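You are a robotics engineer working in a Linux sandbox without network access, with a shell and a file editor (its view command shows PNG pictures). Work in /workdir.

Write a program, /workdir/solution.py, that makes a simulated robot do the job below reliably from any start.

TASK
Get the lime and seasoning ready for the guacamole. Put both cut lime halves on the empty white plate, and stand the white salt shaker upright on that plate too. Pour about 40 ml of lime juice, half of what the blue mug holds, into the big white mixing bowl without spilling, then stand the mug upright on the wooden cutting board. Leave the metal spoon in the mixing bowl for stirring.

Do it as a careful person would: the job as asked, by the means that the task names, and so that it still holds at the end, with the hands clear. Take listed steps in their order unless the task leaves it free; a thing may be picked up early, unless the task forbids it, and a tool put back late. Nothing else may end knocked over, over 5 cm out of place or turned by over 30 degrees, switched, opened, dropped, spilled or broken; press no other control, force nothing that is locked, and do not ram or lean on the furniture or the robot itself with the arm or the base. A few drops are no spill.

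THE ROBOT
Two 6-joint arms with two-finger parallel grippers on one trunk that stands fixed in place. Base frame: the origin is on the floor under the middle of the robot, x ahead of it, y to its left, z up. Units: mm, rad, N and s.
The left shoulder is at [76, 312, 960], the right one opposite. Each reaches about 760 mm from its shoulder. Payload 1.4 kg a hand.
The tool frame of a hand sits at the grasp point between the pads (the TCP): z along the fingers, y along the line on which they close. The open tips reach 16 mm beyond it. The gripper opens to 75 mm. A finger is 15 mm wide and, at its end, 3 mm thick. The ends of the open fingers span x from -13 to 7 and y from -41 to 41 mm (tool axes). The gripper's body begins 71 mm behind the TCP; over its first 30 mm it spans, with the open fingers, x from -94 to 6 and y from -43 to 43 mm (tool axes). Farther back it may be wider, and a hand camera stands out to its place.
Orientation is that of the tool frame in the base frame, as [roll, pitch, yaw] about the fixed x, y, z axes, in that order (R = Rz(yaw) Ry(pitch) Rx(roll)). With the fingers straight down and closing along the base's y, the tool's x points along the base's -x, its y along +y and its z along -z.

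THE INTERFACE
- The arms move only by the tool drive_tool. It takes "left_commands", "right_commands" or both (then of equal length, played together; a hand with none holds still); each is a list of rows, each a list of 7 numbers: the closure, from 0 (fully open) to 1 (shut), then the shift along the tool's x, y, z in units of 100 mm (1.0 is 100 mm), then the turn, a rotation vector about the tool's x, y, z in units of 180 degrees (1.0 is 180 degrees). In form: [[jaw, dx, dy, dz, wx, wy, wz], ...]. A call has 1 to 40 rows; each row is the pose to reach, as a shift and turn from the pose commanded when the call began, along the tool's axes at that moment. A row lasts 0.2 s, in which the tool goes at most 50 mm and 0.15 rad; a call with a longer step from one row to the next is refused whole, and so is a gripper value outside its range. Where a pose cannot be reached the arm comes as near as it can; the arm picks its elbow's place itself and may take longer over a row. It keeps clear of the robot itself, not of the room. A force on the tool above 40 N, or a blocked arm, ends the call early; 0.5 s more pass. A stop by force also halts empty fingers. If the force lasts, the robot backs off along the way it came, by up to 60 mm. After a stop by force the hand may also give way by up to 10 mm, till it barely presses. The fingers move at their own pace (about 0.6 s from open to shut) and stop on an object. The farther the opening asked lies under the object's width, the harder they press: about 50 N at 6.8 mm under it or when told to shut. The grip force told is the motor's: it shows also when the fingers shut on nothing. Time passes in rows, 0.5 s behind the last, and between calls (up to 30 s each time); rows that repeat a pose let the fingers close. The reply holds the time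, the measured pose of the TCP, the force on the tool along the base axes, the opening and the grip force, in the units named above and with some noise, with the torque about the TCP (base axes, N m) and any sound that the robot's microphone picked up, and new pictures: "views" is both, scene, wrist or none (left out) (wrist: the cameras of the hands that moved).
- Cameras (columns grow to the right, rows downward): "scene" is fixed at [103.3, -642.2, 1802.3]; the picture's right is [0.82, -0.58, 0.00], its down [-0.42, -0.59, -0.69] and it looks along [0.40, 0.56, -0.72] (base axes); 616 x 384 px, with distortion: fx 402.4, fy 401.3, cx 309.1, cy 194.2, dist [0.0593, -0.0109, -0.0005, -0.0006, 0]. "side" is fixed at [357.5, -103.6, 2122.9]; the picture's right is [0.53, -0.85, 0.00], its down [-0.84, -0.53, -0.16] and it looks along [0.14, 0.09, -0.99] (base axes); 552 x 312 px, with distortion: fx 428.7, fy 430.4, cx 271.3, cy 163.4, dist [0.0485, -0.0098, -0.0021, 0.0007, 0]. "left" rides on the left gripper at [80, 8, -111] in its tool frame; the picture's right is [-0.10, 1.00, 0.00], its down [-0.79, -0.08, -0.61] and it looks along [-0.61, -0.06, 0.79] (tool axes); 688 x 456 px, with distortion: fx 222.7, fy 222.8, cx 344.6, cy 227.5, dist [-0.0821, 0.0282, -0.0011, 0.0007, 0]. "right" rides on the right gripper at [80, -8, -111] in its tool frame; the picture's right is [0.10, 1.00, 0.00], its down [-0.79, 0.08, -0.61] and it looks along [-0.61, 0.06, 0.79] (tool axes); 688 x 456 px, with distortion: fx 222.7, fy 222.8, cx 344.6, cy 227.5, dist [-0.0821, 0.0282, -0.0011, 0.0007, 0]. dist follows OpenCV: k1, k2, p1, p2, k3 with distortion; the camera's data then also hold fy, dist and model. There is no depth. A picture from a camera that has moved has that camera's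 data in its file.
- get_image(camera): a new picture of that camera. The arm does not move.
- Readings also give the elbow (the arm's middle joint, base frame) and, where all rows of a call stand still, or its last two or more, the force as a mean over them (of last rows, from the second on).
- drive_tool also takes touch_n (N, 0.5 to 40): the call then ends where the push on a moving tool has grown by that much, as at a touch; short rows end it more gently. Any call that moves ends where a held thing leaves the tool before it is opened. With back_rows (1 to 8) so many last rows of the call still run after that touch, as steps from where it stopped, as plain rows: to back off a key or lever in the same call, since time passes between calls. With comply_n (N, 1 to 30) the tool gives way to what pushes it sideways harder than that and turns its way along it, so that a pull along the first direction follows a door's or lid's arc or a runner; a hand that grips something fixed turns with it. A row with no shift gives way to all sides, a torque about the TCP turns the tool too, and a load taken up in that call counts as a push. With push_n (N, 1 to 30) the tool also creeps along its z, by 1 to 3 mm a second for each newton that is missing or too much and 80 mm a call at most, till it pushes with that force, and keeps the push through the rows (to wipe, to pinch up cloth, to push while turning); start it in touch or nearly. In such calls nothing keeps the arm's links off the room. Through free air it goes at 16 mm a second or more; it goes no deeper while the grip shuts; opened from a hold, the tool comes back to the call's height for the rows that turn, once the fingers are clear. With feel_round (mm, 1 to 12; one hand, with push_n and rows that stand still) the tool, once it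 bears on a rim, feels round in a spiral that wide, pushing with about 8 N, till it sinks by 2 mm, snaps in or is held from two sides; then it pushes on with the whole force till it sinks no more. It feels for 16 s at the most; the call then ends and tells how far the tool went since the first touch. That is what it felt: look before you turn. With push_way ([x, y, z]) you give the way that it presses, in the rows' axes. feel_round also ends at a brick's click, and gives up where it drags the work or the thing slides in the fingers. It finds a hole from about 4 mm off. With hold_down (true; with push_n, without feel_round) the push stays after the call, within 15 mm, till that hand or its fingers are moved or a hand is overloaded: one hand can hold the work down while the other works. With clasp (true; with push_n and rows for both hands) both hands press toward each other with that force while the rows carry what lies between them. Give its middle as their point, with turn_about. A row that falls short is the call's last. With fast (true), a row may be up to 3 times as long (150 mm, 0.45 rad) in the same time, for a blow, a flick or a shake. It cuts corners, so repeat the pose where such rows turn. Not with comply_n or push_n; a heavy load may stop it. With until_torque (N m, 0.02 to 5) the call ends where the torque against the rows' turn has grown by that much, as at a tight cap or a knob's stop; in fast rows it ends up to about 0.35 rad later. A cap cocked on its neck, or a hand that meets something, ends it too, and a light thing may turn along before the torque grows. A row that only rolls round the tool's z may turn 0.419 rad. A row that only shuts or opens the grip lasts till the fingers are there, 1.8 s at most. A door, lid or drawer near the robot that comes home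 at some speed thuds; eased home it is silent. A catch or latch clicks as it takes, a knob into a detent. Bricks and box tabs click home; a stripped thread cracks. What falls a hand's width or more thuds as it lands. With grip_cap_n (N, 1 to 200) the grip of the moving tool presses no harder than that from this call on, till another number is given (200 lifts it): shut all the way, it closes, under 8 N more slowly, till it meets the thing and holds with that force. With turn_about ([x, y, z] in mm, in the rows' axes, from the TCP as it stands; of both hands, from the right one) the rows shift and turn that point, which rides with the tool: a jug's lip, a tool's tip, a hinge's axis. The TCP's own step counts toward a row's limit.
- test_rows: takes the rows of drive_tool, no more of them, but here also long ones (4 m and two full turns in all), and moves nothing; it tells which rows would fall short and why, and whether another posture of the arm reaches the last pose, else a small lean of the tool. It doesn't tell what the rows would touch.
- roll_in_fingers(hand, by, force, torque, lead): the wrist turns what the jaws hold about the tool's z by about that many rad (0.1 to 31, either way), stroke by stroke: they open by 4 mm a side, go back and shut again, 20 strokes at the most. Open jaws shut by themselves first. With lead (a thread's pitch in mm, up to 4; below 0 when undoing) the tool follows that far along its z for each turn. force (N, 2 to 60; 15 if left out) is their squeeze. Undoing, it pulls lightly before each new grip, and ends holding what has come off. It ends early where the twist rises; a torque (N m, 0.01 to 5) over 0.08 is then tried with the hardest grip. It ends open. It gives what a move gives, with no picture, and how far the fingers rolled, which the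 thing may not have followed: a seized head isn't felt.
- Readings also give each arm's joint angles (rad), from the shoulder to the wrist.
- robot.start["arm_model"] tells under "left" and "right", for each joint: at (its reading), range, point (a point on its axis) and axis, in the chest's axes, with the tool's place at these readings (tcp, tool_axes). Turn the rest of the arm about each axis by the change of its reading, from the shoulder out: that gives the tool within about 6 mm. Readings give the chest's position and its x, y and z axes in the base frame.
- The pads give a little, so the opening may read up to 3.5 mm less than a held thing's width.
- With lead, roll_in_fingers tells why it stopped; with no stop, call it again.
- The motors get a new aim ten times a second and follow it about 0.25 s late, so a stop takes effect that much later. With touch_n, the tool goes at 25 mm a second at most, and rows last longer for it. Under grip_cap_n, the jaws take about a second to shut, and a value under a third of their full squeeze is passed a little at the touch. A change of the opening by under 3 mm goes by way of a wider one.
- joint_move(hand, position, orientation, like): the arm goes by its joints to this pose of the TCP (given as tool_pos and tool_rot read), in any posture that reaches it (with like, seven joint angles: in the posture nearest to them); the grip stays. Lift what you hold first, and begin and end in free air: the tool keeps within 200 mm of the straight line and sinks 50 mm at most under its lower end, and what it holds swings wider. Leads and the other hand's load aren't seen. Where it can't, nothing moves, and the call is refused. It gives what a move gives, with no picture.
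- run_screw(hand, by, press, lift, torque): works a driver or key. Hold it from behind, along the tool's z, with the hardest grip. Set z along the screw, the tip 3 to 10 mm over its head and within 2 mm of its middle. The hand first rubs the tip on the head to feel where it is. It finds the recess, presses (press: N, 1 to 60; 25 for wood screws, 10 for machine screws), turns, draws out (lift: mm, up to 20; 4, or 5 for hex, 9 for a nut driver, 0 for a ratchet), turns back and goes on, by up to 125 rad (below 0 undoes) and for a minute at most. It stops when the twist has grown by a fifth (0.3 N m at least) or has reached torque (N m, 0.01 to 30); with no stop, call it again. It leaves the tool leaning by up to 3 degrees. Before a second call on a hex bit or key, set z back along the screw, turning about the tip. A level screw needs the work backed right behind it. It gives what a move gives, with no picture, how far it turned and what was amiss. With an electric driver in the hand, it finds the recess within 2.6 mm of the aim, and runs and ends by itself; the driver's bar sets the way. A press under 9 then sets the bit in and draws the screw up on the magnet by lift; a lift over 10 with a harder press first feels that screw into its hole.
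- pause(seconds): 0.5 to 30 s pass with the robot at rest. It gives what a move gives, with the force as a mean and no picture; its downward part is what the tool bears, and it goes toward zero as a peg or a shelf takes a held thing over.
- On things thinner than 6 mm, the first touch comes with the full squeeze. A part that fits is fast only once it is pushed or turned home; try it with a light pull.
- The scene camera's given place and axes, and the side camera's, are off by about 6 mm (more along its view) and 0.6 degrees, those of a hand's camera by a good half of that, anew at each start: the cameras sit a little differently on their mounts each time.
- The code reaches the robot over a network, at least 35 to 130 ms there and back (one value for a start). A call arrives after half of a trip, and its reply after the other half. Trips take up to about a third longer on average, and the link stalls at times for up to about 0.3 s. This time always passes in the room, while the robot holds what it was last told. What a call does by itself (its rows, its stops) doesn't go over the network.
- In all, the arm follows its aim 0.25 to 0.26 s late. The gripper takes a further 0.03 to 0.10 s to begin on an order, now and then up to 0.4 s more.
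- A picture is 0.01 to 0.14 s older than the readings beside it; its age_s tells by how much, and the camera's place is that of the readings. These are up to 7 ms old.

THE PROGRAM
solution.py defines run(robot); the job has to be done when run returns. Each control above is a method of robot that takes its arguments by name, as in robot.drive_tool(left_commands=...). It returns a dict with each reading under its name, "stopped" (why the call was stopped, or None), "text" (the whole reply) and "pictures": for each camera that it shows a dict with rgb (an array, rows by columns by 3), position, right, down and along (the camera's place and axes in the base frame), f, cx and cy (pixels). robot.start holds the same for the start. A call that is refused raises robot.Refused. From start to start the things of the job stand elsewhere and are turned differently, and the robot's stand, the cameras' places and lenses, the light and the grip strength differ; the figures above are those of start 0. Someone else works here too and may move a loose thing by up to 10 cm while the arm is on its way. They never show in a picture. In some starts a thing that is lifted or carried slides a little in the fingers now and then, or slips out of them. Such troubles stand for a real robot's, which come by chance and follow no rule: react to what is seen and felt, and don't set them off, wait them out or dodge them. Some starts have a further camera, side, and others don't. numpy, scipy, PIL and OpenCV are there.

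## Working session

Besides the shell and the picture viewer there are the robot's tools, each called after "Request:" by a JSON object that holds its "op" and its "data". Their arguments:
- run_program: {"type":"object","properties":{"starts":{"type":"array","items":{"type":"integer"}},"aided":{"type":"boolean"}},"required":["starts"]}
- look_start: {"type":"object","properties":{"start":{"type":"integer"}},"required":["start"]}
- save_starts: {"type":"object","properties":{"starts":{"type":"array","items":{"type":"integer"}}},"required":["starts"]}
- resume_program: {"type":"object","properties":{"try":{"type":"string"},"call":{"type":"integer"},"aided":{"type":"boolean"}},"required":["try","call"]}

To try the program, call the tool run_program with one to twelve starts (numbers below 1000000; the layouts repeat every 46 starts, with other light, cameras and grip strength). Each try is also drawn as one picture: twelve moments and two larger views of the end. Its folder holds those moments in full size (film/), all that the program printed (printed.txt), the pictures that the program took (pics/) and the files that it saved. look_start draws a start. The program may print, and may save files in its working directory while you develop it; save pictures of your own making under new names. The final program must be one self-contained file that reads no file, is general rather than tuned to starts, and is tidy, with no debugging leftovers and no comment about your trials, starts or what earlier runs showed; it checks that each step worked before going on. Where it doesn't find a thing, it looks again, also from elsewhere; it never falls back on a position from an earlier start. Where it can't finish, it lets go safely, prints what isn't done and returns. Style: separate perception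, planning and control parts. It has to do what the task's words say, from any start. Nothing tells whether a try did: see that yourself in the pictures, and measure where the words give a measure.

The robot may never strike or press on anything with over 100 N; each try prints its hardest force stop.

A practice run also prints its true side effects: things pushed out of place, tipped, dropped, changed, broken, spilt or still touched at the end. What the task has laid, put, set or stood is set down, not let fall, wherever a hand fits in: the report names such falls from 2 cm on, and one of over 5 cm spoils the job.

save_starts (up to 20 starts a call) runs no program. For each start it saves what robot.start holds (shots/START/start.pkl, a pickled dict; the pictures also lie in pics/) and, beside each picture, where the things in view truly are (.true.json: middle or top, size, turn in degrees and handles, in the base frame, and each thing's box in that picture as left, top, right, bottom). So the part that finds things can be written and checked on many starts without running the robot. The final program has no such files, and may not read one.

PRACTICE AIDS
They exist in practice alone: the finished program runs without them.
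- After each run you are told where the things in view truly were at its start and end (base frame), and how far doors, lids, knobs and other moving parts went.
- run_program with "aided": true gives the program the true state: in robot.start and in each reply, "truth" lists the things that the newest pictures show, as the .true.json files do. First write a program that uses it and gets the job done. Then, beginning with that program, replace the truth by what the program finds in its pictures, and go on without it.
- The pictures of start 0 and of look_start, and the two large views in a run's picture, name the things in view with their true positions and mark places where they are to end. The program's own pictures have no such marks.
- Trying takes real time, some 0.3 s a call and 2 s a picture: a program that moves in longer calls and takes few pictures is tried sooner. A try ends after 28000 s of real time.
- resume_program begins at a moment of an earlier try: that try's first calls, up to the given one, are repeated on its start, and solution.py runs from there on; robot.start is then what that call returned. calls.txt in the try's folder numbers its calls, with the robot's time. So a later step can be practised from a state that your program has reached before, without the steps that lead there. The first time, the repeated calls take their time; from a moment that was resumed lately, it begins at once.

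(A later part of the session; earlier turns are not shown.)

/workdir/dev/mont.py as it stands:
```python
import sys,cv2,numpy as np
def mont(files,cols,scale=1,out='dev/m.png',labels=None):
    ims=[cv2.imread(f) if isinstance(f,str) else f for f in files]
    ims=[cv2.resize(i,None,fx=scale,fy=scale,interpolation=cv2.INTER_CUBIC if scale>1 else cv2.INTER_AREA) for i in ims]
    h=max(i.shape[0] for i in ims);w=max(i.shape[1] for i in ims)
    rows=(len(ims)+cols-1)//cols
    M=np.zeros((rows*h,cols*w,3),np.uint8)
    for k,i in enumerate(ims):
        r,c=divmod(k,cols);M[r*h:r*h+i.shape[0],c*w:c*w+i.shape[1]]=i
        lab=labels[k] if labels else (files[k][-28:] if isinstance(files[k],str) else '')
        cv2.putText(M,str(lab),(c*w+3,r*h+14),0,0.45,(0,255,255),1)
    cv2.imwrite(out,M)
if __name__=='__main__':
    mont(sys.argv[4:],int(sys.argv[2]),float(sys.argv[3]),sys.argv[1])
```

Request:
{"op": "run_program", "data": {"starts": [184,199,217,220,195,204]}}

```text
start 184: the program ran to its end; ended at 270 s after 150 calls; force stops 0; side effects: mug tipped; mug is still touched; picture: runs/018_start184/film.png
truly, at the start (base frame, mm): lime half middle [618.0, -184.0, 948.0], turned -180.0 degrees; side plate top [637.0, -434.0, 921.0], turned -87.0 degrees; lime half middle [554.0, -178.0, 948.0], turned -140.0 degrees; salt shaker middle [752.0, -193.0, 980.0], turned -82.0 degrees; mug middle [480.0, -12.0, 982.0], turned 75.0 degrees; mixing bowl middle [710.0, -10.0, 983.0], turned 180.0 degrees; cutting board top [624.0, -40.0, 935.0], turned 180.0 degrees; spoon middle [612.0, 166.0, 944.0], turned 176.0 degrees; red onion middle [430.0, 600.0, 948.0], turned 180.0 degrees; dishwasher start button middle [412.0, 10.0, 825.0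], slid to -0.0 (shut 0.0, open 2.0); side plate middle [637.0, -434.0, 925.0], turned -87.0 degrees; cilantro bunch middle [429.0, 747.0, 953.0], turned 180.0 degrees; dishwasher power button middle [412.0, 70.0, 825.0], slid to -0.0 (shut 0.0, open 2.0); dishwasher door middle [443.0, -178.0, 524.0], turned to -0.0 degrees (shut 0.0, open 88.0); cutlery drawer middle [517.0, 565.0, 752.0], slid to 0.0 (shut 0.0, open 360.0); cutting board middle [624.0, -40.0, 925.0], turned -179.0 degrees
truly, at the end (base frame, mm): lime half middle [658.0, -414.0, 935.0], turned 172.0 degrees; side plate top [637.0, -434.0, 921.0], turned -87.0 degrees; lime half middle [604.0, -420.0, 935.0], turned -177.0 degrees; salt shaker middle [637.0, -463.0, 967.0], turned -98.0 degrees; mug middle [694.0, 51.0, 1098.0], turned 159.0 degrees; mixing bowl middle [710.0, -10.0, 983.0], turned -180.0 degrees; cutting board top [624.0, -40.0, 935.0], turned -180.0 degrees; spoon middle [612.0, 166.0, 944.0], turned 176.0 degrees; cutting board middle [624.0, -39.0, 925.0], turned -179.0 degrees; kettle switch middle [807.0, 188.0, 953.0], turned to 0.0 degrees (shut 0.0, open 14.0); honey bottle middle [870.0, -72.0, 981.0], turned 55.0 degrees; electric kettle middle [899.0, 155.0, 1025.0], turned -120.0 degrees; kettle lid middle [917.0, 186.0, 1110.0], turned to -0.0 degrees (shut 0.0, open 82.0); lid middle [870.0, -72.0, 925.0], turned 55.0 degrees; tea box lid middle [972.0, 0.0, 983.0], turned to -0.0 degrees (shut 0.0, open 100.0); kettle base middle [918.0, 188.0, 926.0], turned -120.0 degrees
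truly, parts that move: dishwasher start button slides from 0 (shut) to 2 (open) mm: -0 at the start, -0 to -0 on the way, -0 at the end; dishwasher power button slides from 0 (shut) to 2 (open) mm: -0 at the start, -0 to -0 on the way, -0 at the end; dishwasher door turns from 0 (shut) to 88 (open) degrees: -0 at the start, -0 to -0 on the way, -0 at the end; cutlery drawer slides from 0 (shut) to 360 (open) mm: 0 at the start, 0 to 0 on the way, 0 at the end; kettle switch turns from 0 (shut) to 14 (open) degrees: 0 at the start, 0 to 0 on the way, 0 at the end; kettle lid turns from 0 (shut) to 82 (open) degrees: -0 at the start, -0 to -0 on the way, -0 at the end; tea box lid turns from 0 (shut) to 100 (open) degrees: -0 at the start, -0 to -0 on the way, -0 at the end
Trouble: no good hold on the mug was found
t()
    ~~~~~~~~~~~~~~~^^
  File "solution.py", line 1731, in juice_left
    amount, fit = self.world.juice(self.views[1])
                  ~~~~~~~~~~~~~~~~^^^^^^^^^^^^^^^
  File "solution.py", line 877, in juice
    return np.mean(amounts[fits > max(fits) - 0.004]), max(fits)
                           ^^^^^^^^^^^^^^^^^^^^^^^^
TypeError: '>' not supported between instances of 'list' and 'float'

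start 199: the program ran to its end; ended at 461 s after 227 calls; force stops 0; side effects: none; picture: runs/018_start199/film.png
truly, at the start (base frame, mm): lime half middle [568.0, 66.0, 948.0], turned -180.0 degrees; side plate top [577.0, -173.0, 921.0], turned -91.0 degrees; lime half middle [504.0, 72.0, 948.0], turned -140.0 degrees; salt shaker middle [674.0, 96.0, 980.0], turned -177.0 degrees; mug middle [454.0, 272.0, 982.0], turned -94.0 degrees; mixing bowl middle [660.0, 240.0, 983.0], turned 180.0 degrees; cutting board top [574.0, 210.0, 935.0], turned 180.0 degrees; spoon middle [471.0, 451.0, 944.0], turned 180.0 degrees; side plate middle [577.0, -173.0, 925.0], turned -91.0 degrees; dishwasher start button middle [362.0, 260.0, 825.0], slid to -0.0 (shut 0.0, open 2.0); cutting board middle [574.0, 210.0, 925.0], turned -179.0 degrees; red onion middle [380.0, 850.0, 948.0], turned 180.0 degrees; fork middle [615.0, 605.0, 926.0], turned -3.0 degrees
truly, at the end (base frame, mm): lime half middle [604.0, -182.0, 935.0], turned 128.0 degrees; side plate top [577.0, -173.0, 921.0], turned -91.0 degrees; lime half middle [545.0, -190.0, 935.0], turned -147.0 degrees; salt shaker middle [566.0, -145.0, 967.0], turned 145.0 degrees; mug middle [462.0, 23.0, 982.0], turned 140.0 degrees; mixing bowl middle [660.0, 240.0, 983.0], turned -180.0 degrees; cutting board top [574.0, 210.0, 935.0], turned -180.0 degrees; spoon middle [722.0, 199.0, 1008.0], turned 144.0 degrees; dishwasher power button middle [362.0, 320.0, 825.0], slid to -0.0 (shut 0.0, open 2.0); dishwasher start button middle [362.0, 260.0, 825.0], slid to -0.0 (shut 0.0, open 2.0); cutting board middle [574.0, 210.0, 925.0], turned -179.0 degrees; side plate middle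 [577.0, -173.0, 925.0], turned -91.0 degrees
truly, parts that move: dishwasher start button slides from 0 (shut) to 2 (open) mm: -0 at the start, -0 to -0 on the way, -0 at the end; dishwasher power button slides from 0 (shut) to 2 (open) mm: -0 at the start, -0 to -0 on the way, -0 at the end; kettle switch turns from 0 (shut) to 14 (open) degrees: 0 at the start, 0 to 0 on the way, 0 at the end; kettle lid turns from 0 (shut) to 82 (open) degrees: -0 at the start, -0 to -0 on the way, -0 at the end; tea box lid turns from 0 (shut) to 100 (open) degrees: -0 at the start, -0 to -0 on the way, -0 at the end
juice 113 fit 0.71
juice 59 fit 0.75
Trouble: the spoon isn't where it was
All is done.

start 217: the program ran to its end; ended at 436 s after 222 calls; force stops 0; side effects: none; picture: runs/018_start217/film.png
truly, at the start (base frame, mm): lime half middle [618.0, -184.0, 948.0], turned -180.0 degrees; side plate top [621.0, -448.0, 921.0], turned -16.0 degrees; lime half middle [554.0, -178.0, 948.0], turned -140.0 degrees; salt shaker middle [798.0, -174.0, 980.0], turned -179.0 degrees; mug middle [507.0, -32.0, 982.0], turned -83.0 degrees; mixing bowl middle [710.0, -10.0, 983.0], turned 180.0 degrees; cutting board top [624.0, -40.0, 935.0], turned 180.0 degrees; spoon middle [547.0, 158.0, 944.0], turned -165.0 degrees; red onion middle [430.0, 600.0, 948.0], turned 180.0 degrees; dishwasher start button middle [412.0, 10.0, 825.0], slid to -0.0 (shut 0.0, open 2.0); side plate middle [621.0, -448.0, 925.0], turned -16.0 degrees; cilantro bunch middle [429.0, 747.0, 953.0], turned 180.0 degrees; dishwasher power button middle [412.0, 70.0, 825.0], slid to -0.0 (shut 0.0, open 2.0); dishwasher door middle [443.0, -178.0, 524.0], turned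 to -0.0 degrees (shut 0.0, open 88.0); cutlery drawer middle [517.0, 565.0, 752.0], slid to 0.0 (shut 0.0, open 360.0); cutting board middle [624.0, -40.0, 925.0], turned -179.0 degrees
truly, at the end (base frame, mm): lime half middle [632.0, -479.0, 935.0], turned 150.0 degrees; side plate top [621.0, -448.0, 921.0], turned -16.0 degrees; lime half middle [583.0, -439.0, 935.0], turned -177.0 degrees; salt shaker middle [643.0, -429.0, 967.0], turned 133.0 degrees; mug middle [509.0, -239.0, 982.0], turned -174.0 degrees; mixing bowl middle [710.0, -10.0, 983.0], turned -180.0 degrees; cutting board top [624.0, -40.0, 935.0], turned -180.0 degrees; spoon middle [638.0, 7.0, 1007.0], turned -13.0 degrees; red onion middle [430.0, 600.0, 948.0], turned 180.0 degrees; side plate middle [621.0, -448.0, 925.0], turned -16.0 degrees
truly, parts that move: dishwasher start button slides from 0 (shut) to 2 (open) mm: -0 at the start, -0 to -0 on the way, -0 at the end; dishwasher power button slides from 0 (shut) to 2 (open) mm: -0 at the start, -0 to -0 on the way, -0 at the end; dishwasher door turns from 0 (shut) to 88 (open) degrees: -0 at the start, -0 to -0 on the way, -0 at the end; cutlery drawer slides from 0 (shut) to 360 (open) mm: 0 at the start, 0 to 0 on the way, 0 at the end; kettle switch turns from 0 (shut) to 14 (open) degrees: 0 at the start, 0 to 0 on the way, 0 at the end; kettle lid turns from 0 (shut) to 82 (open) degrees: -0 at the start, -0 to -0 on the way, -0 at the end; tea box lid turns from 0 (shut) to 100 (open) degrees: -0 at the start, -0 to -0 on the way, -0 at the end
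juice 78 fit 0.92
juice 46 fit 0.89
All is done.

start 220: the program ran to its end; ended at 327 s after 181 calls; force stops 0; side effects: none; picture: runs/018_start220/film.png
truly, at the start (base frame, mm): lime half middle [568.0, 166.0, 948.0], turned -180.0 degrees; side plate top [514.0, -100.0, 921.0], turned 90.0 degrees; lime half middle [504.0, 172.0, 948.0], turned -140.0 degrees; salt shaker middle [741.0, 163.0, 980.0], turned -99.0 degrees; mug middle [437.0, 405.0, 982.0], turned -161.0 degrees; mixing bowl middle [660.0, 340.0, 983.0], turned 180.0 degrees; cutting board top [574.0, 310.0, 935.0], turned 180.0 degrees; spoon middle [611.0, 520.0, 944.0], turned -4.0 degrees; dishwasher power button middle [362.0, 420.0, 825.0], slid to -0.0 (shut 0.0, open 2.0); dishwasher start button middle [362.0, 360.0, 825.0], slid to -0.0 (shut 0.0, open 2.0); side plate middle [514.0, -100.0, 925.0], turned 90.0 degrees; cutting board middle [574.0, 310.0, 925.0], turned -179.0 degrees; food tub middle [672.0, -455.0, 835.0], turned -170.0 degrees; red plate middle [670.0, -455.0, 771.0], turned -180.0 degrees; dish towel middle [352.0, -551.0, 555.0]
truly, at the end (base frame, mm): lime half middle [487.0, -137.0, 935.0], turned 179.0 degrees; side plate top [514.0, -100.0, 921.0], turned 90.0 degrees; lime half middle [492.0, -75.0, 935.0], turned -170.0 degrees; salt shaker middle [542.0, -111.0, 967.0], turned -158.0 degrees; mug middle [462.0, 109.0, 982.0], turned -160.0 degrees; mixing bowl middle [660.0, 340.0, 983.0], turned -180.0 degrees; cutting board top [574.0, 310.0, 935.0], turned -180.0 degrees; spoon middle [586.0, 310.0, 1009.0], turned 25.0 degrees; dishwasher start button middle [362.0, 360.0, 825.0], slid to -0.0 (shut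 0.0, open 2.0); dishwasher power button middle [362.0, 420.0, 825.0], slid to -0.0 (shut 0.0, open 2.0); cutting board middle [574.0, 311.0, 925.0], turned -179.0 degrees; side plate middle [514.0, -100.0, 925.0], turned 90.0 degrees
truly, parts that move: dishwasher power button slides from 0 (shut) to 2 (open) mm: -0 at the start, -0 to -0 on the way, -0 at the end; dishwasher start button slides from 0 (shut) to 2 (open) mm: -0 at the start, -0 to -0 on the way, -0 at the end; kettle switch turns from 0 (shut) to 14 (open) degrees: 0 at the start, 0 to 0 on the way, 0 at the end; kettle lid turns from 0 (shut) to 82 (open) degrees: -0 at the start, -0 to -0 on the way, -0 at the end; tea box lid turns from 0 (shut) to 100 (open) degrees: -0 at the start, -0 to -0 on the way, -0 at the end
juice 76 fit 0.00
juice 42 fit 0.33
Trouble: the spoon doesn't show in the bowl
All is done.

start 195: the program ran to its end; ended at 772 s after 403 calls; force stops 0; side effects: none; picture: runs/018_start195/film.png
truly, at the start (base frame, mm): lime half middle [668.0, -134.0, 948.0], turned -180.0 degrees; side plate top [687.0, -404.0, 921.0], turned 166.0 degrees; lime half middle [604.0, -128.0, 948.0], turned -140.0 degrees; salt shaker middle [803.0, -161.0, 980.0], turned 6.0 degrees; mug middle [526.0, 36.0, 982.0], turned -71.0 degrees; mixing bowl middle [760.0, 40.0, 983.0], turned 180.0 degrees; cutting board top [674.0, 10.0, 935.0], turned 180.0 degrees; spoon middle [696.0, 240.0, 944.0], turned -177.0 degrees; dishwasher power button middle [462.0, 120.0, 825.0], slid to -0.0 (shut 0.0, open 2.0); red onion middle [480.0, 650.0, 948.0], turned 180.0 degrees; dishwasher start button middle [462.0, 60.0, 825.0], slid to -0.0 (shut 0.0, open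 2.0); cutlery drawer middle [567.0, 615.0, 752.0], slid to 0.0 (shut 0.0, open 360.0); side plate middle [687.0, -404.0, 925.0], turned 166.0 degrees; dishwasher door middle [493.0, -128.0, 524.0], turned to -0.0 degrees (shut 0.0, open 88.0); fork middle [715.0, 405.0, 926.0], turned -3.0 degrees
truly, at the end (base frame, mm): lime half middle [698.0, -444.0, 935.0], turned 142.0 degrees; side plate top [687.0, -404.0, 921.0], turned 166.0 degrees; lime half middle [653.0, -406.0, 935.0], turned -155.0 degrees; salt shaker middle [708.0, -383.0, 967.0], turned 15.0 degrees; mug middle [562.0, -190.0, 982.0], turned -168.0 degrees; mixing bowl middle [760.0, 40.0, 983.0], turned 180.0 degrees; cutting board top [674.0, 10.0, 935.0], turned -180.0 degrees; spoon middle [692.0, 30.0, 1006.0], turned 10.0 degrees; red onion middle [480.0, 650.0, 948.0], turned 180.0 degrees
truly, parts that move: dishwasher power button slides from 0 (shut) to 2 (open) mm: -0 at the start, -0 to -0 on the way, -0 at the end; dishwasher start button slides from 0 (shut) to 2 (open) mm: -0 at the start, -0 to -0 on the way, -0 at the end; cutlery drawer slides from 0 (shut) to 360 (open) mm: 0 at the start, 0 to 0 on the way, 0 at the end; dishwasher door turns from 0 (shut) to 88 (open) degrees: -0 at the start, -0 to -0 on the way, -0 at the end; kettle switch turns from 0 (shut) to 14 (open) degrees: 0 at the start, 0 to 0 on the way, 0 at the end; kettle lid turns from 0 (shut) to 82 (open) degrees: -0 at the start, -0 to -0 on the way, -0 at the end; tea box lid turns from 0 (shut) to 100 (open) degrees: -0 at the start, -0 to -0 on the way, -0 at the end
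Trouble: the right arm was stopped: stopped in row 7 (right hand): the held thing left the tool; the commanded pose is now the measured one
juice 77 fit 0.78
juice 42 fit 0.03
Trouble: the spoon doesn't show in the bowl
Trouble: the spoon isn't where it was
Trouble: the spoon isn't where it was
Trouble: the spoon isn't where it was
Trouble: the spoon isn't where it was
Giving up: too many tries have failed
Not done: the spoon in the bowl

start 204: the program ran to its end; ended at 487 s after 251 calls; force stops 0; side effects: none; picture: runs/018_start204/film.png
truly, at the start (base frame, mm): lime half middle [668.0, -234.0, 948.0], turned -180.0 degrees; side plate top [661.0, -490.0, 921.0], turned 1.0 degrees; lime half middle [604.0, -228.0, 948.0], turned -140.0 degrees; salt shaker middle [752.0, -228.0, 980.0], turned -5.0 degrees; mug middle [567.0, -54.0, 982.0], turned 117.0 degrees; mixing bowl middle [760.0, -60.0, 983.0], turned 180.0 degrees; cutting board top [674.0, -90.0, 935.0], turned 180.0 degrees; spoon middle [660.0, 115.0, 944.0], turned -168.0 degrees; red onion middle [480.0, 550.0, 948.0], turned 180.0 degrees; dishwasher start button middle [462.0, -40.0, 825.0], slid to -0.0 (shut 0.0, open 2.0); cutlery drawer middle [567.0, 515.0, 752.0], slid to 0.0 (shut 0.0, open 360.0); dishwasher power button middle [462.0, 20.0, 825.0], slid to -0.0 (shut 0.0, open 2.0); cilantro bunch middle [479.0, 697.0, 953.0], turned 180.0 degrees; side plate middle [661.0, -490.0, 925.0], turned 1.0 degrees; dishwasher door middle [493.0, -228.0, 524.0], turned to -0.0 degrees (shut 0.0, open 88.0); cutting board middle [674.0, -90.0, 925.0], turned -179.0 degrees
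truly, at the end (base frame, mm): lime half middle [657.0, -521.0, 935.0], turned 135.0 degrees; side plate top [661.0, -490.0, 921.0], turned 1.0 degrees; lime half middle [627.0, -474.0, 935.0], turned -170.0 degrees; salt shaker middle [681.0, -472.0, 967.0], turned -50.0 degrees; mug middle [559.0, -291.0, 982.0], turned -174.0 degrees; mixing bowl middle [760.0, -60.0, 983.0], turned 180.0 degrees; cutting board top [674.0, -90.0, 935.0], turned -180.0 degrees; spoon middle [709.0, -110.0, 1006.0], turned 51.0 degrees; red onion middle [480.0, 550.0, 948.0], turned 180.0 degrees; cilantro bunch middle [479.0, 697.0, 953.0], turned 180.0 degrees
truly, parts that move: dishwasher start button slides from 0 (shut) to 2 (open) mm: -0 at the start, -0 to -0 on the way, -0 at the end; cutlery drawer slides from 0 (shut) to 360 (open) mm: 0 at the start, 0 to 0 on the way, 0 at the end; dishwasher power button slides from 0 (shut) to 2 (open) mm: -0 at the start, -0 to -0 on the way, -0 at the end; dishwasher door turns from 0 (shut) to 88 (open) degrees: -0 at the start, -0 to -0 on the way, -0 at the end; kettle switch turns from 0 (shut) to 14 (open) degrees: 0 at the start, 0 to 0 on the way, 0 at the end; kettle lid turns from 0 (shut) to 82 (open) degrees: -0 at the start, -0 to -0 on the way, -0 at the end
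juice 78 fit 0.88
juice 47 fit 0.76
Trouble: the spoon doesn't show in the bowl
Trouble: the spoon is out of reach
Trouble: the spoon is out of reach
Trouble: the spoon is out of reach
Trouble: the spoon is out of reach
Giving up: too many tries have failed
Not done: the spoon in the bowl
```

```bash
cd /workdir/runs; for s in 184 199 217 220 195 204; do echo == $s; grep -E '^(PLAN|##|TAKE|SET_DOWN|RECOVER|POUR)|SPOONLINE|!!|WAIT' 018_start$s/log.txt | cut -c1-150 | awk '{printf "%s | ", $0} END {print ""}' | sed 's/cpu //g; s/   */ /g'; done
```

```text
== 184
PLAN second lime right cost 0.55 | TAKE second lime right 22 | SET_DOWN second lime plate 24 | PLAN first lime right cost 1.36 | TAKE first lime right 35 | SET_DOWN first lime plate 36 | PLAN salt right cost 0.65 | TAKE salt right 47 | SET_DOWN salt plate 47 | POUR 51 | PLAN mug right cost 0.73 stop | TAKE mug right 60 | SET_DOWN mug 61 | PLAN mug left cost 0.68 | PLAN mug left cost 0.89 | PLAN mug left cost 0.78 | PLAN mug left cost 0.90 | PLAN mug left cost 0.79 | ## Trouble: no good hold on the mug was found | RECOVER 82 | POUR 84 | PLAN mug left cost 0.83 | TAKE mug left 89 | 
== 199
PLAN second lime right cost 0.56 | TAKE second lime right 28 | SET_DOWN second lime plate 29 | PLAN first lime right cost 1.50 | TAKE first lime right 48 | SET_DOWN first lime plate 50 | PLAN salt right cost 3.26 stop | TAKE salt right 77 | SET_DOWN salt 78 | PLAN salt right cost 0.65 | TAKE salt right 98 | SET_DOWN salt plate 99 | POUR 103 | PLAN mug left cost 0.63 stop | TAKE mug left 117 | SET_DOWN mug 117 | PLAN mug left cost 0.47 | TAKE mug left 130 | ## juice 113 fit 0.71 | WAIT tilt 76.00 [] [] | ## juice 59 fit 0.75 | SET_DOWN mug 140 | PLAN spoon left cost 0.63 stop | ## Trouble: the spoon isn't where it was | RECOVER 162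 | SPOONLINE 0.04 | SPOONLINE 0.10 | PLAN spoon left cost 0.63 | TAKE spoon left 176 | SPOONLINE 0.66 | ## All is done. | 
== 217
PLAN first lime right cost 0.55 | TAKE first lime right 21 | SET_DOWN first lime plate 23 | PLAN second lime right cost 1.41 | TAKE second lime right 34 | SET_DOWN second lime plate 35 | PLAN salt right cost 2.98 stop | TAKE salt right 49 | SET_DOWN salt 50 | PLAN salt right cost 0.48 | TAKE salt right 62 | SET_DOWN salt plate 63 | POUR 67 | PLAN mug right cost 0.57 stop | TAKE mug right 76 | SET_DOWN mug 77 | PLAN mug right cost 0.49 | TAKE mug right 85 | ## juice 78 fit 0.92 | WAIT tilt 75.35 [] [] | ## juice 46 fit 0.89 | SET_DOWN mug 95 | PLAN spoon left cost 1.21 stop | TAKE spoon left 109 | SET_DOWN spoon 110 | PLAN spoon right cost 0.84 | TAKE spoon right 119 | SPOONLINE 0.40 | ## All is done. | 
== 220
PLAN first lime left cost 0.54 | TAKE first lime left 20 | SET_DOWN first lime plate 21 | PLAN second lime left cost 0.99 stop | TAKE second lime left 35 | SET_DOWN second lime 36 | PLAN second lime right cost 0.99 | TAKE second lime right 47 | SET_DOWN second lime plate 48 | PLAN salt left cost 0.44 | TAKE salt left 60 | SET_DOWN salt plate 61 | POUR 65 | PLAN mug left cost 1.04 | TAKE mug left 69 | ## juice 76 fit 0.00 | WAIT tilt 75.42 [] [] | ## juice 42 fit 0.33 | SET_DOWN mug 79 | PLAN spoon left cost 0.67 | TAKE spoon left 87 | SPOONLINE 0.02 | SPOONLINE 0.04 | ## Trouble: the spoon doesn't show in the bowl | RECOVER 93 | SPOONLINE 0.38 | ## All is done. | 
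== 195
PLAN first lime right cost 0.57 | TAKE first lime right 22 | SET_DOWN first lime plate 23 | PLAN second lime right cost 1.99 | TAKE second lime right 32 | SET_DOWN second lime plate 34 | PLAN salt right cost 4.03 stop | TAKE salt right 48 | !! stopped in row 7 (right hand): the held thing left the tool; the commanded pose is now the measured one stopped in row 7 (right hand): the held | ## Trouble: the right arm was stopped: stopped in row 7 (right hand): the held thing left the tool; the commanded pose is now the measured one | RECOVER 48 | PLAN salt right cost 3.36 stop | TAKE salt right 62 | SET_DOWN salt 63 | PLAN salt right cost 0.28 | TAKE salt right 74 | SET_DOWN salt plate 74 | POUR 78 | PLAN mug left cost 1.26 stop | TAKE mug left 86 | SET_DOWN mug 87 | PLAN mug right cost 1.07 | PLAN mug right cost 0.90 stop | PLAN mug right cost 1.08 | TAKE mug right 108 | ## juice 77 fit 0.78 | WAIT tilt 75.57 [] [] | ## juice 42 fit 0.03 | SET_DOWN mug 117 | PLAN spoon left cost 5.41 stop | TAKE spoon left 127 | SET_DOWN spoon 128 | PLAN spoon right cost 1.49 stop | TAKE spoon right 143 | SET_DOWN spoon 144 | PLAN spoon left cost 1.19 | PLAN spoon left cost 1.05 | TAKE spoon left 161 | SPOONLINE 0.12 | SPOONLINE 0.12 | ## Trouble: the spoon doesn't show in the bowl | RECOVER 167 | SPOONLINE 0.12 | SPOONLINE 0.12 | PLAN spoon left cost 0.94 | ## Trouble: the spoon isn't where it was | RECOVER 198 | SPOONLINE 0.12 | SPOONLINE 0.12 | PLAN spoon left cost 0.97 | ## Trouble: the spoon isn't where it was | RECOVER 219 | SPOONLINE 0.12 | SPOONLINE 0.12 | PLAN spoon left cost 0.93 | ## Trouble: the spoon isn't where it was | RECOVER 240 | SPOONLINE 0.12 | SPOONLINE 0.12 | PLAN spoon left cost 0.97 | ## Trouble: the spoon isn't where it was | ## Giving up: too many tries have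 failed | ## Not done: the spoon in the bowl | 
== 204
PLAN first lime right cost 0.55 | TAKE first lime right 21 | SET_DOWN first lime plate 22 | PLAN second lime right cost 1.38 | TAKE second lime right 33 | SET_DOWN second lime plate 35 | PLAN salt right cost 0.59 | TAKE salt right 50 | SET_DOWN salt plate 51 | POUR 55 | PLAN mug left cost 0.67 stop | TAKE mug left 62 | SET_DOWN mug 62 | PLAN mug right cost 0.49 | PLAN mug right cost 0.55 | TAKE mug right 74 | ## juice 78 fit 0.88 | WAIT tilt 75.40 [] [] | ## juice 47 fit 0.76 | SET_DOWN mug 84 | PLAN spoon left cost 1.85 stop | TAKE spoon left 94 | SET_DOWN spoon 95 | PLAN spoon right cost 1.01 | TAKE spoon right 103 | SPOONLINE 0.11 | SPOONLINE 0.10 | ## Trouble: the spoon doesn't show in the bowl | RECOVER 110 | SPOONLINE 0.10 | SPOONLINE 0.10 | ## Trouble: the spoon is out of reach | RECOVER 125 | ## Trouble: the spoon is out of reach | RECOVER 138 | ## Trouble: the spoon is out of reach | RECOVER 147 | ## Trouble: the spoon is out of reach | ## Giving up: too many tries have failed | ## Not done: the spoon in the bowl | 
```

```bash
cd /workdir/runs; awk '/^POUR/{p=1} p' 018_start184/log.txt | cut -c1-190 | sed -n 1,110p
```

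```text
POUR cpu 51
PLAN mug right cost 0.73 stop
PARK left cpu 58
    call 77 t=149.8 r rows 2 at [ 584.1 -452.1 1040.8] p72 lead [-2.9 -0.4  3.1] F [2.6, 0.1, -1.1] w 36.1 g 0.0 
    call 78 t=153.7 r rows 16 at [ 444.5  -67.8 1076.3] p40 lead [-1.1  2.7  0. ] F [-3.7, -3.7, -3.5] w 36.1 g 0.0 
   settled [-1.9  2.   1.9]
  see 79 right dtool [0.7 0.  0.5] [-0.2 -0.2 -0. ] boa:0.67/0.96 bow:0.44/0.96 mug:0.72/0.89 pla:0.75/1.00 fir:0.80/0.75 sec:0.86/1.00 sal:0.57/0.80 spo:1.00/0.68
  see 80 scene dtool [0. 0. 0.] [0. 0. 0.] boa:0.52/1.00 bow:1.00/0.93 mug:0.16/1.00 pla:0.32/1.00 spo:1.00/0.95
    call 81 t=157.6 r rows 6 at [ 456.9  -66.1 1042.1] p40 lead [ 1.1  0.8 -5.1] F [-1.1, 0.7, 2.1] w 36.1 g 0.0 
   settled [ 1.6 -0.4 -0.1]
  see 82 right dtool [-1.   1.  -0.2] [-0.  -0.1  0.3] boa:0.68/0.97 bow:0.31/0.94 mug:0.64/0.94 pla:0.68/1.00 fir:0.85/0.82 sec:0.86/1.00 sal:0.61/0.77 spo:0.85/0.56
    call 83 t=160.0 r rows 5 at [ 469.1  -66.7 1020.8] p40 lead [ 0.6  0.1 -6.4] F [-0.9, 0.4, 0.6] w 36.1 g 0.0 
   settled [-0.2 -0.6 -1.4]
TAKE mug right cpu 60
    call 84 t=161.6 r rows 3 at [ 469.9  -66.5 1020.2] p40 lead [-0.2 -0.2 -5.8] F [-1.3, -0.2, 2.7] w 6.8 g 50.2 {'grip_cap_n': 60}
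    call 85 t=164.5 r rows 11 at [ 456.3  -68.  1079. ] p39 lead [ 8.6  6.3 19.2] F [-6.8, -7.2, -11.5] w 6.7 g 50.1 
   settled [2.7 1.6 5.2]
  see 86 right dtool [ 1.2 -0.3 -0. ] [ 0.  -0.1 -0.2] boa:0.47/1.00 bow:0.21/0.86 mug:0.58/0.99 pla:0.77/1.00 fir:0.80/0.81 sec:0.81/1.00 sal:0.58/0.81 spo:0.64/0.56
    held mug foot [456.9 -33.3 993.4] tilt 1.3 moved [ 0.7 -0.1 -1. ] [-1.8 -1.7 -2.8]
SET_DOWN mug cpu 61
    call 87 t=169.4 r rows 17 at [ 493.2  -59.5 1076.8] p37 lead [ 4.   4.2 19.8] F [-2.9, -0.1, -4.8] w 6.7 g 50.4 
   settled [1.7 0.2 6.9]
  see 88 right dtool [-0.3  1.1 -0.3] [-0.2 -0.   0.2] boa:0.19/1.00 bow:0.90/1.00 mug:0.57/0.94
    held mug foot [461.6 -38.6 992.6] tilt 1.7 moved [ 0.3 -0.4 -1.9] [-2.8 -1.9 -2.9]
  see 89 scene dtool [0. 0. 0.] [0. 0. 0.] boa:0.52/1.00 bow:1.00/0.93 mug:0.23/1.00 spo:1.00/0.93
    held mug foot [461.4 -38.5 992.6] tilt 3.4 moved [ 0.7 -0.1 -2.1] [-3.8 -0.3 -3.2]
    call 90 t=173.4 r rows 8 at [ 497.8  -53.7 1038.3] p40 lead [ 5.4  7.2 24.2] F [-2.5, -1.6, -5.7] w 6.7 g 49.5 
   settled [-1.4 -0.5  0.9]
  see 91 right dtool [ 0.8 -0.6 -0.6] [-0.2  0.  -0.1] boa:0.21/0.96 bow:0.83/0.98 mug:0.56/0.89
    held mug foot [472.7 -32.2 953.3] tilt 0.7 moved [ 0.6 -0.1 -2. ] [-3.8 -1.  -3.1]
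    call 92 t=176.4 r rows 8 at [ 501.   -50.  1022.3] p40 lead [ 4.5  7.7 19.5] F [3.3, 0.5, -1.5] w 6.7 g 50.2 
    call 93 t=178.1 r rows 5 at [ 499.2  -50.2 1022.2] p39 lead [ 4.5  6.8 16.4] F [5.7, 1.8, -0.4] w 6.7 g 49.8 
   settled [ 0.  -0.7 -2.6]
    call 94 t=179.7 r rows 5 at [ 498.4  -50.9 1020.6] p39 lead [-1.   0.8 -3.9] F [3.1, 0.1, 3.0] w 6.7 g 50.0 
    call 95 t=181.7 r rows 2 at [ 498.8  -51.9 1020.8] p39 lead [-1.4  1.8 -4.1] F [1.4, 0.0, 0.0] w 32.5 g 0.1 
    call 96 t=183.9 r rows 8 at [ 481.4  -70.2 1077.9] p39 lead [-1.8 -2.6  8. ] F [-1.2, 1.0, -1.6] w 32.5 g 0.1 
  see 97 right dtool [-0.3  1.2  0.4] [ 0.2 -0.1  0.2] boa:0.33/1.00 bow:0.88/0.98 mug:0.73/0.91 spo:0.37/0.90
PLAN mug left cost 0.68 
PARK right cpu 66
    call 98 t=190.1 r rows 15 at [ 268.8 -380.5 1148.8] p35 lead [-1.7  0.8  0.4] F [3.1, 0.8, 2.1] w 32.5 g 0.1 
   settled [1.2 0.5 1.2]
    call 99 t=191.3 l rows 2 at [ 268.7  376.2 1145.6] p33 lead [-0.2 -1.6  1.5] F [1.1, 1.2, 1.2] w 35.9 g 0.0 
    call 100 t=195.0 l rows 15 at [ 411.6   50.8 1039.7] p62 lead [-3.2 -1.7 -5.1] F [-0.1, 1.3, 2.4] w 35.9 g 0.1 
   settled [-1.6  0.3  0.6]
  see 101 left dtool [ 3.2  2.8 -1.7] [1.1 0.  0.2] boa:0.32/1.00 bow:1.00/0.85 mug:0.57/1.00 pla:0.33/0.87 sec:0.60/0.56 sal:0.26/0.86 spo:0.34/0.93
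  see 102 scene dtool [0. 0. 0.] [0. 0. 0.] boa:0.75/1.00 bow:1.00/0.93 pla:0.89/1.00 fir:0.77/1.00 sec:0.85/0.82 sal:0.41/1.00 spo:1.00/0.95
    call 103 t=198.9 l rows 6 at [ 424.5   32.  1008.8] p62 lead [-1.2 -0.9 -5. ] F [0.6, -0.4, 1.8] w 35.9 g 0.1 
   settled [ 1.5 -1.   0.6]
  see 104 left dtool [-0.  -0.1 -0.1] [ 0.1 -0.  -0. ] boa:0.32/0.95 bow:1.00/0.85 mug:0.47/0.99 pla:0.30/0.64 sec:0.56/0.44 sal:0.25/0.86
    call 105 t=201.8 l rows 6 at [ 409.8   51.  1037.9] p62 lead [0.5 0.8 8.5] F [-0.1, -0.7, -2.7] w 35.9 g 0.0 
PLAN mug left cost 0.89 
PARK right cpu 70
    call 106 t=203.8 l rows 2 at [ 409.8   51.  1038. ] p62 lead [0.5 0.8 8.3] F [-0.8, -1.3, -2.9] w 35.9 g 0.1 
    call 107 t=205.7 l rows 6 at [ 443.2   62.7 1044.4] p55 lead [ 1.1  0.1 -1.6] F [-4.0, -0.2, -1.7] w 35.9 g 0.1 
   settled [-0.5 -0.2 -0.9]
  see 108 left dtool [-0.7 -0.8  0.7] [ 0.  -0.1 -0.2] boa:0.22/1.00 bow:0.93/0.87 mug:0.58/0.74 pla:0.13/1.00
  see 109 scene dtool [0. 0. 0.] [0. 0. 0.] boa:0.72/1.00 bow:0.85/0.93 mug:0.11/1.00 pla:0.89/1.00 fir:0.77/1.00 sec:0.85/0.82 sal:0.41/1.00 spo:1.00/0.95
    call 110 t=208.8 l rows 3 at [ 443.1   62.8 1044.8] p55 lead [ 1.7  0.5 -2.2] F [-5.3, 1.2, -2.2] w 35.9 g 0.2 
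PLAN mug left cost 0.78 
PARK right cpu 74
    call 111 t=211.5 l rows 2 at [ 443.2   62.8 1044.9] p55 lead [ 1.6  0.5 -2.3] F [-3.4, 0.9, -1.9] w 35.9 g 0.1 
    call 112 t=213.3 l rows 6 at [ 408.3   52.  1038.6] p62 lead [-2.1 -1.1  2.1] F [3.3, -1.2, 0.8] w 35.9 g 0.3 
   settled [-0.4 -1.3  1.6]
  see 113 left dtool [-0.   0.6 -0.7] [0.1 0.2 0.2] boa:0.33/0.97 bow:1.00/0.84 mug:0.58/0.99 pla:0.33/0.80 sec:0.87/0.54 sal:0.33/0.89 spo:0.48/0.75
  see 114 scene dtool [0. 0. 0.] [0. 0. 0.] boa:0.75/1.00 bow:1.00/0.93 mug:0.15/1.00 pla:0.89/1.00 fir:0.77/1.00 sec:0.92/0.83 sal:0.41/1.00 spo:1.00/0.95
    call 115 t=216.5 l rows 3 at [ 407.    51.  1037.8] p62 lead [-1.2 -1.4  4.6] F [-0.1, 0.1, -0.6] w 35.9 g 0.0 
PLAN mug left cost 0.90 
PARK right cpu 77
    call 116 t=218.6 l rows 2 at [ 407.   51. 1038.] p62 lead [-1.2 -1.4  4.4] F [-0.5, 0.2, -1.1] w 35.9 g 0.0 
    call 117 t=220.4 l rows 6 at [ 442.3   63.6 1043.2] p55 lead [ 1.5 -0.  -0.2] F [-4.4, 1.6, -2.1] w 35.9 g 0.1 
   settled [-0.1 -0.4  0.3]
  see 118 left dtool [-0.3 -0.5  0.6] [-0.  -0.1 -0.2] boa:0.22/1.00 bow:0.93/0.85 mug:0.57/0.70 pla:0.13/1.00
  see 119 scene dtool [0. 0. 0.] [0. 0. 0.] boa:0.72/1.00 bow:0.85/0.93 mug:0.11/1.00 pla:0.89/1.00 fir:0.77/1.00 sec:0.92/0.83 sal:0.41/1.00 spo:1.00/0.95
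    call 120 t=223.6 l rows 3 at [ 442.2   63.6 1043.4] p55 lead [ 2.   0.5 -0.7] F [-3.7, 0.6, -2.1] w 35.9 g 0.0 
PLAN mug left cost 0.79 
PARK right cpu 80
    call 121 t=226.3 l rows 2 at [ 442.4   63.7 1043.6] p55 lead [ 1.8  0.4 -0.9] F [-4.8, 1.0, -2.2] w 35.9 g 0.1 
    call 122 t=228.2 l rows 6 at [ 407.8   52.6 1038.6] p62 lead [-1.6 -1.3  2.2] F [3.4, -1.1, 1.9] w 35.9 g 0.0 
   settled [ 0.1 -1.5  1.7]
  see 123 left dtool [ 0.   0.3 -0.5] [0.  0.1 0.1] boa:0.34/1.00 bow:1.00/0.86 mug:0.59/0.99 pla:0.36/0.88 sec:0.87/0.46 sal:0.33/0.89 spo:0.42/0.78
  see 124 scene dtool [0. 0. 0.] [0. 0. 0.] boa:0.77/1.00 bow:1.00/0.93 mug:0.11/1.00 pla:0.89/1.00 fir:0.77/1.00 sec:0.92/0.83 sal:0.41/1.00 spo:1.00/0.95
    call 125 t=231.3 l rows 3 at [ 408.3   51.5 1040.7] p62 lead [ 0.1 -1.6  7.1] F [-0.9, 0.9, -2.4] w 35.9 g 0.0 
## Trouble: no good hold on the mug was found
RECOVER cpu 82
  see 126 scene dtool [0. 0. 0.] [0. 0. 0.] boa:0.75/1.00 bow:1.00/0.93 mug:0.15/1.00 pla:0.89/1.00 fir:0.77/1.00 sec:0.92/0.83 sal:0.41/1.00 spo:1.00/0.95
  see 127 side dtool [0. 0. 0.] [0. 0. 0.] boa:0.76/0.91 bow:1.00/1.00 mug:0.85/0.62 pla:1.00/1.00 fir:0.76/0.92 sec:0.71/1.00 sal:0.24/1.00 spo:1.00/0.93
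POUR cpu 84
PLAN mug left cost 0.83 
PARK right cpu 86
    call 128 t=236.5 l rows 2 at [ 408.4   51.6 1041.1] p62 lead [ 0.  -1.5  6.6] F [0.1, 0.8, -2.0] w 35.9 g 0.0 
    call 129 t=237.8 l rows 3 at [ 409.2   51.5 1039.8] p62 lead [ 1.6 -0.7  0.9] F [-3.3, 1.4, -1.4] w 35.9 g 0.0 
   settled [-0.7 -0.3  0.5]
  see 130 left dtool [-0.4 -0.2  0.1] [-0. -0. -0.] boa:0.32/1.00 bow:1.00/0.78 mug:0.60/0.99 pla:0.36/0.81 sec:0.80/0.33 sal:0.33/0.78 spo:0.30/1.00
  see 131 scene dtool [0. 0. 0.] [0. 0. 0.] boa:0.77/1.00 bow:1.00/0.93 mug:0.09/1.00 pla:0.89/1.00 fir:0.77/1.00 sec:0.92/0.83 sal:0.41/1.00 spo:1.00/0.95
    call 132 t=241.4 l rows 6 at [ 426.6   35.5 1007. ] p62 lead [ 2.6 -1.8  2.4] F [-3.7, 2.6, -0.8] w 35.9 g 0.1 
    call 133 t=242.6 l rows 3 at [ 428.8   32.  1011.9] p62 lead [ 1.  -2.4  1.3] F [-3.0, 1.8, -0.5] w 35.9 g 0.1 
    call 134 t=244.0 l rows 4 at [ 427.9   34.3 1009. ] p62 lead [-0.5  1.1 -2.3] F [4.8, -3.3, 2.6] w 35.9 g 0.1 
   settled [ 0.2 -0.4  0.4]
  see 135 left dtool [-0.1  0.   0.1] [-0.   0.  -0.1] boa:0.29/0.94 bow:1.00/0.70 mug:0.47/0.99 pla:0.30/0.79 sec:0.31/0.80
    call 136 t=246.5 l rows 5 at [437.7  22.1 991.4] p62 lead [ 2.4 -2.8  0.9] F [-4.0, 1.9, -1.2] w 35.9 g 0.1 
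    call 137 t=247.7 l rows 3 at [440.9  22.4 991.5] p62 lead [ 2.9 -0.5 -0.6] F [-4.0, 2.7, -1.5] w 35.9 g 0.1 
    call 138 t=248.9 l rows 3 at [437.2  22.2 986. ] p62 lead [ 0.4 -0.5  1.8] F [2.4, -1.6, 0.1] w 35.9 g 0.1 
    call 139 t=250.3 l rows 4 at [441.5  22.8 992.1] p62 lead [2.3 0.3 4.6] F [-2.0, 1.2, -2.0] w 35.9 g 0.0 
   settled [-2.2 -0.9 -1.9]
TAKE mug left cpu 89
    call 140 t=251.8 l rows 3 at [441.6  23.  992.2] p62 lead [2.2 0.1 4.5] F [-1.9, 0.3, -0.6] w 12.7 g 50.0 {'grip_cap_n': 60}
    call 141 t=254.8 l rows 12 at [ 432.9   36.6 1050.6] p61 lead [ 6.5 -6.  32.3] F [2.2, -2.2, 0.3] w 12.7 g 50.3 
   settled [-0.2 -0.2  4.6]
  see 142 left dtool [-1.  -0.5 -1. ] [ 0.1  0.4 -0.1] boa:0.23/0.92 bow:1.00/0.84 mug:0.44/0.75 pla:0.17/1.00
    held mug foot [461.1 -14.9 990. ] tilt 3.3 moved [ 2.1  0.2 -0.5] [ 1.  -2.8 -1.5]
```

```bash
cd /workdir/runs; for s in 220 195 204; do echo == $s; grep -B4 SPOONLINE 018_start$s/log.txt | grep -E 'see|SPOONLINE' | cut -c1-160 | head -9; done; cat ../dev/s1.py
```

```text
== 220
  see 167 left dtool [ 0.2 -0.   0.6] [-0.2 -0.1  0.1] boa:0.05/1.00 bow:0.47/0.96
   SPOONLINE 0.02
  see 169 left dtool [-0.  -0.1 -0.1] [-0.   0.1 -0. ] boa:0.05/1.00 bow:0.48/0.95
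   SPOONLINE 0.04
  see 173 left dtool [0. 0. 0.] [0. 0. 0.] boa:0.12/0.00 bow:0.55/0.03
  see 174 scene dtool [0. 0. 0.] [0. 0. 0.] boa:0.82/0.98 bow:1.00/0.86 mug:0.74/0.98 pla:1.00/0.98 fir:0.90/0.68 sec:0.91/0.70
  see 175 side dtool [0. 0. 0.] [0. 0. 0.] boa:0.70/0.87 bow:0.74/1.00 mug:0.82/0.96 pla:1.00/0.98 fir:1.00/1.00 sec:1.00/1.00
   SPOONLINE 0.38
== 195
  see 309 left dtool [-0.1  0.5 -0.2] [-0.  -0.  -0.1] boa:0.18/1.00 bow:1.00/0.89 mug:0.46/0.93 pla:0.29/1.00 sal:0.43/1.00
   SPOONLINE 0.12
  see 311 left dtool [-0.1  0.2 -0. ] [-0.  0. -0.] boa:0.19/1.00 bow:1.00/0.95 mug:0.47/0.94 pla:0.29/1.00 sal:0.43/1.00
   SPOONLINE 0.12
  see 315 left dtool [-0.1  0.1 -0. ] [-0.  0. -0.] boa:0.19/1.00 bow:1.00/0.94 mug:0.45/0.93 pla:0.29/1.00 sal:0.43/1.00
   SPOONLINE 0.12
  see 317 left dtool [0.1 0.1 0.1] [-0. -0.  0.] boa:0.19/1.00 bow:1.00/0.92 mug:0.46/0.91 pla:0.29/1.00 sal:0.43/1.00
   SPOONLINE 0.12
  see 341 left dtool [0.1 0.5 0.1] [ 0.  -0.1  0. ] boa:0.18/1.00 bow:1.00/0.95 mug:0.45/0.91 pla:0.29/1.00 sal:0.43/1.00
== 204
  see 216 right dtool [0.1 0.5 0.6] [ 0.1 -0.1  0.1] boa:0.23/1.00 bow:1.00/0.92
   SPOONLINE 0.11
  see 218 right dtool [0.1 0.2 0.2] [ 0. -0.  0.] boa:0.23/1.00 bow:1.00/0.94
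   SPOONLINE 0.10
  see 222 right dtool [ 0.1  0.  -0.2] [-0.1  0.  -0. ] boa:0.22/0.89 bow:1.00/0.95
   SPOONLINE 0.10
  see 224 right dtool [ 0.  -0.  -0.1] [-0.1 -0.  -0. ] boa:0.22/0.93 bow:1.00/0.92
   SPOONLINE 0.10
exec(open('/workdir/dev/lib.py').read())
def ld(run,n):
    D,name,raw=pickle.load(open(f'runs/{run}/w{n:03d}.pkl','rb'));w=World();w.__dict__=D;v=View(name,raw);w.absorb(v);return w,v
if __name__=='__main__':
  for run in sys.argv[1:]:
    o=[]
    for f in sorted(glob.glob(f'runs/{run}/w*.pkl')):
        n=int(f[-7:-4]);w,v=ld(run,n)
        if 'bowl' in w.anchors:o.append(f"{n}{v.name[:2]}{'H' if w.holders.get('spoon') else ''} {w.spoon_in_bowl(v):.2f}")
    print(run,' '.join(o))
```

```bash
cd /workdir/runs; rm -f ../dev/m.png; python ../dev/mont.py ../dev/m.png 3 0.66 018_start184/v097.jpg 018_start184/v101.jpg 018_start184/v108.jpg 018_start220/v167.jpg 018_start220/v173.jpg 018_start195/v309.jpg 018_start204/v216.jpg 018_start184/v104.jpg 018_start184/v142.jpg
```

```text
(no output)
```

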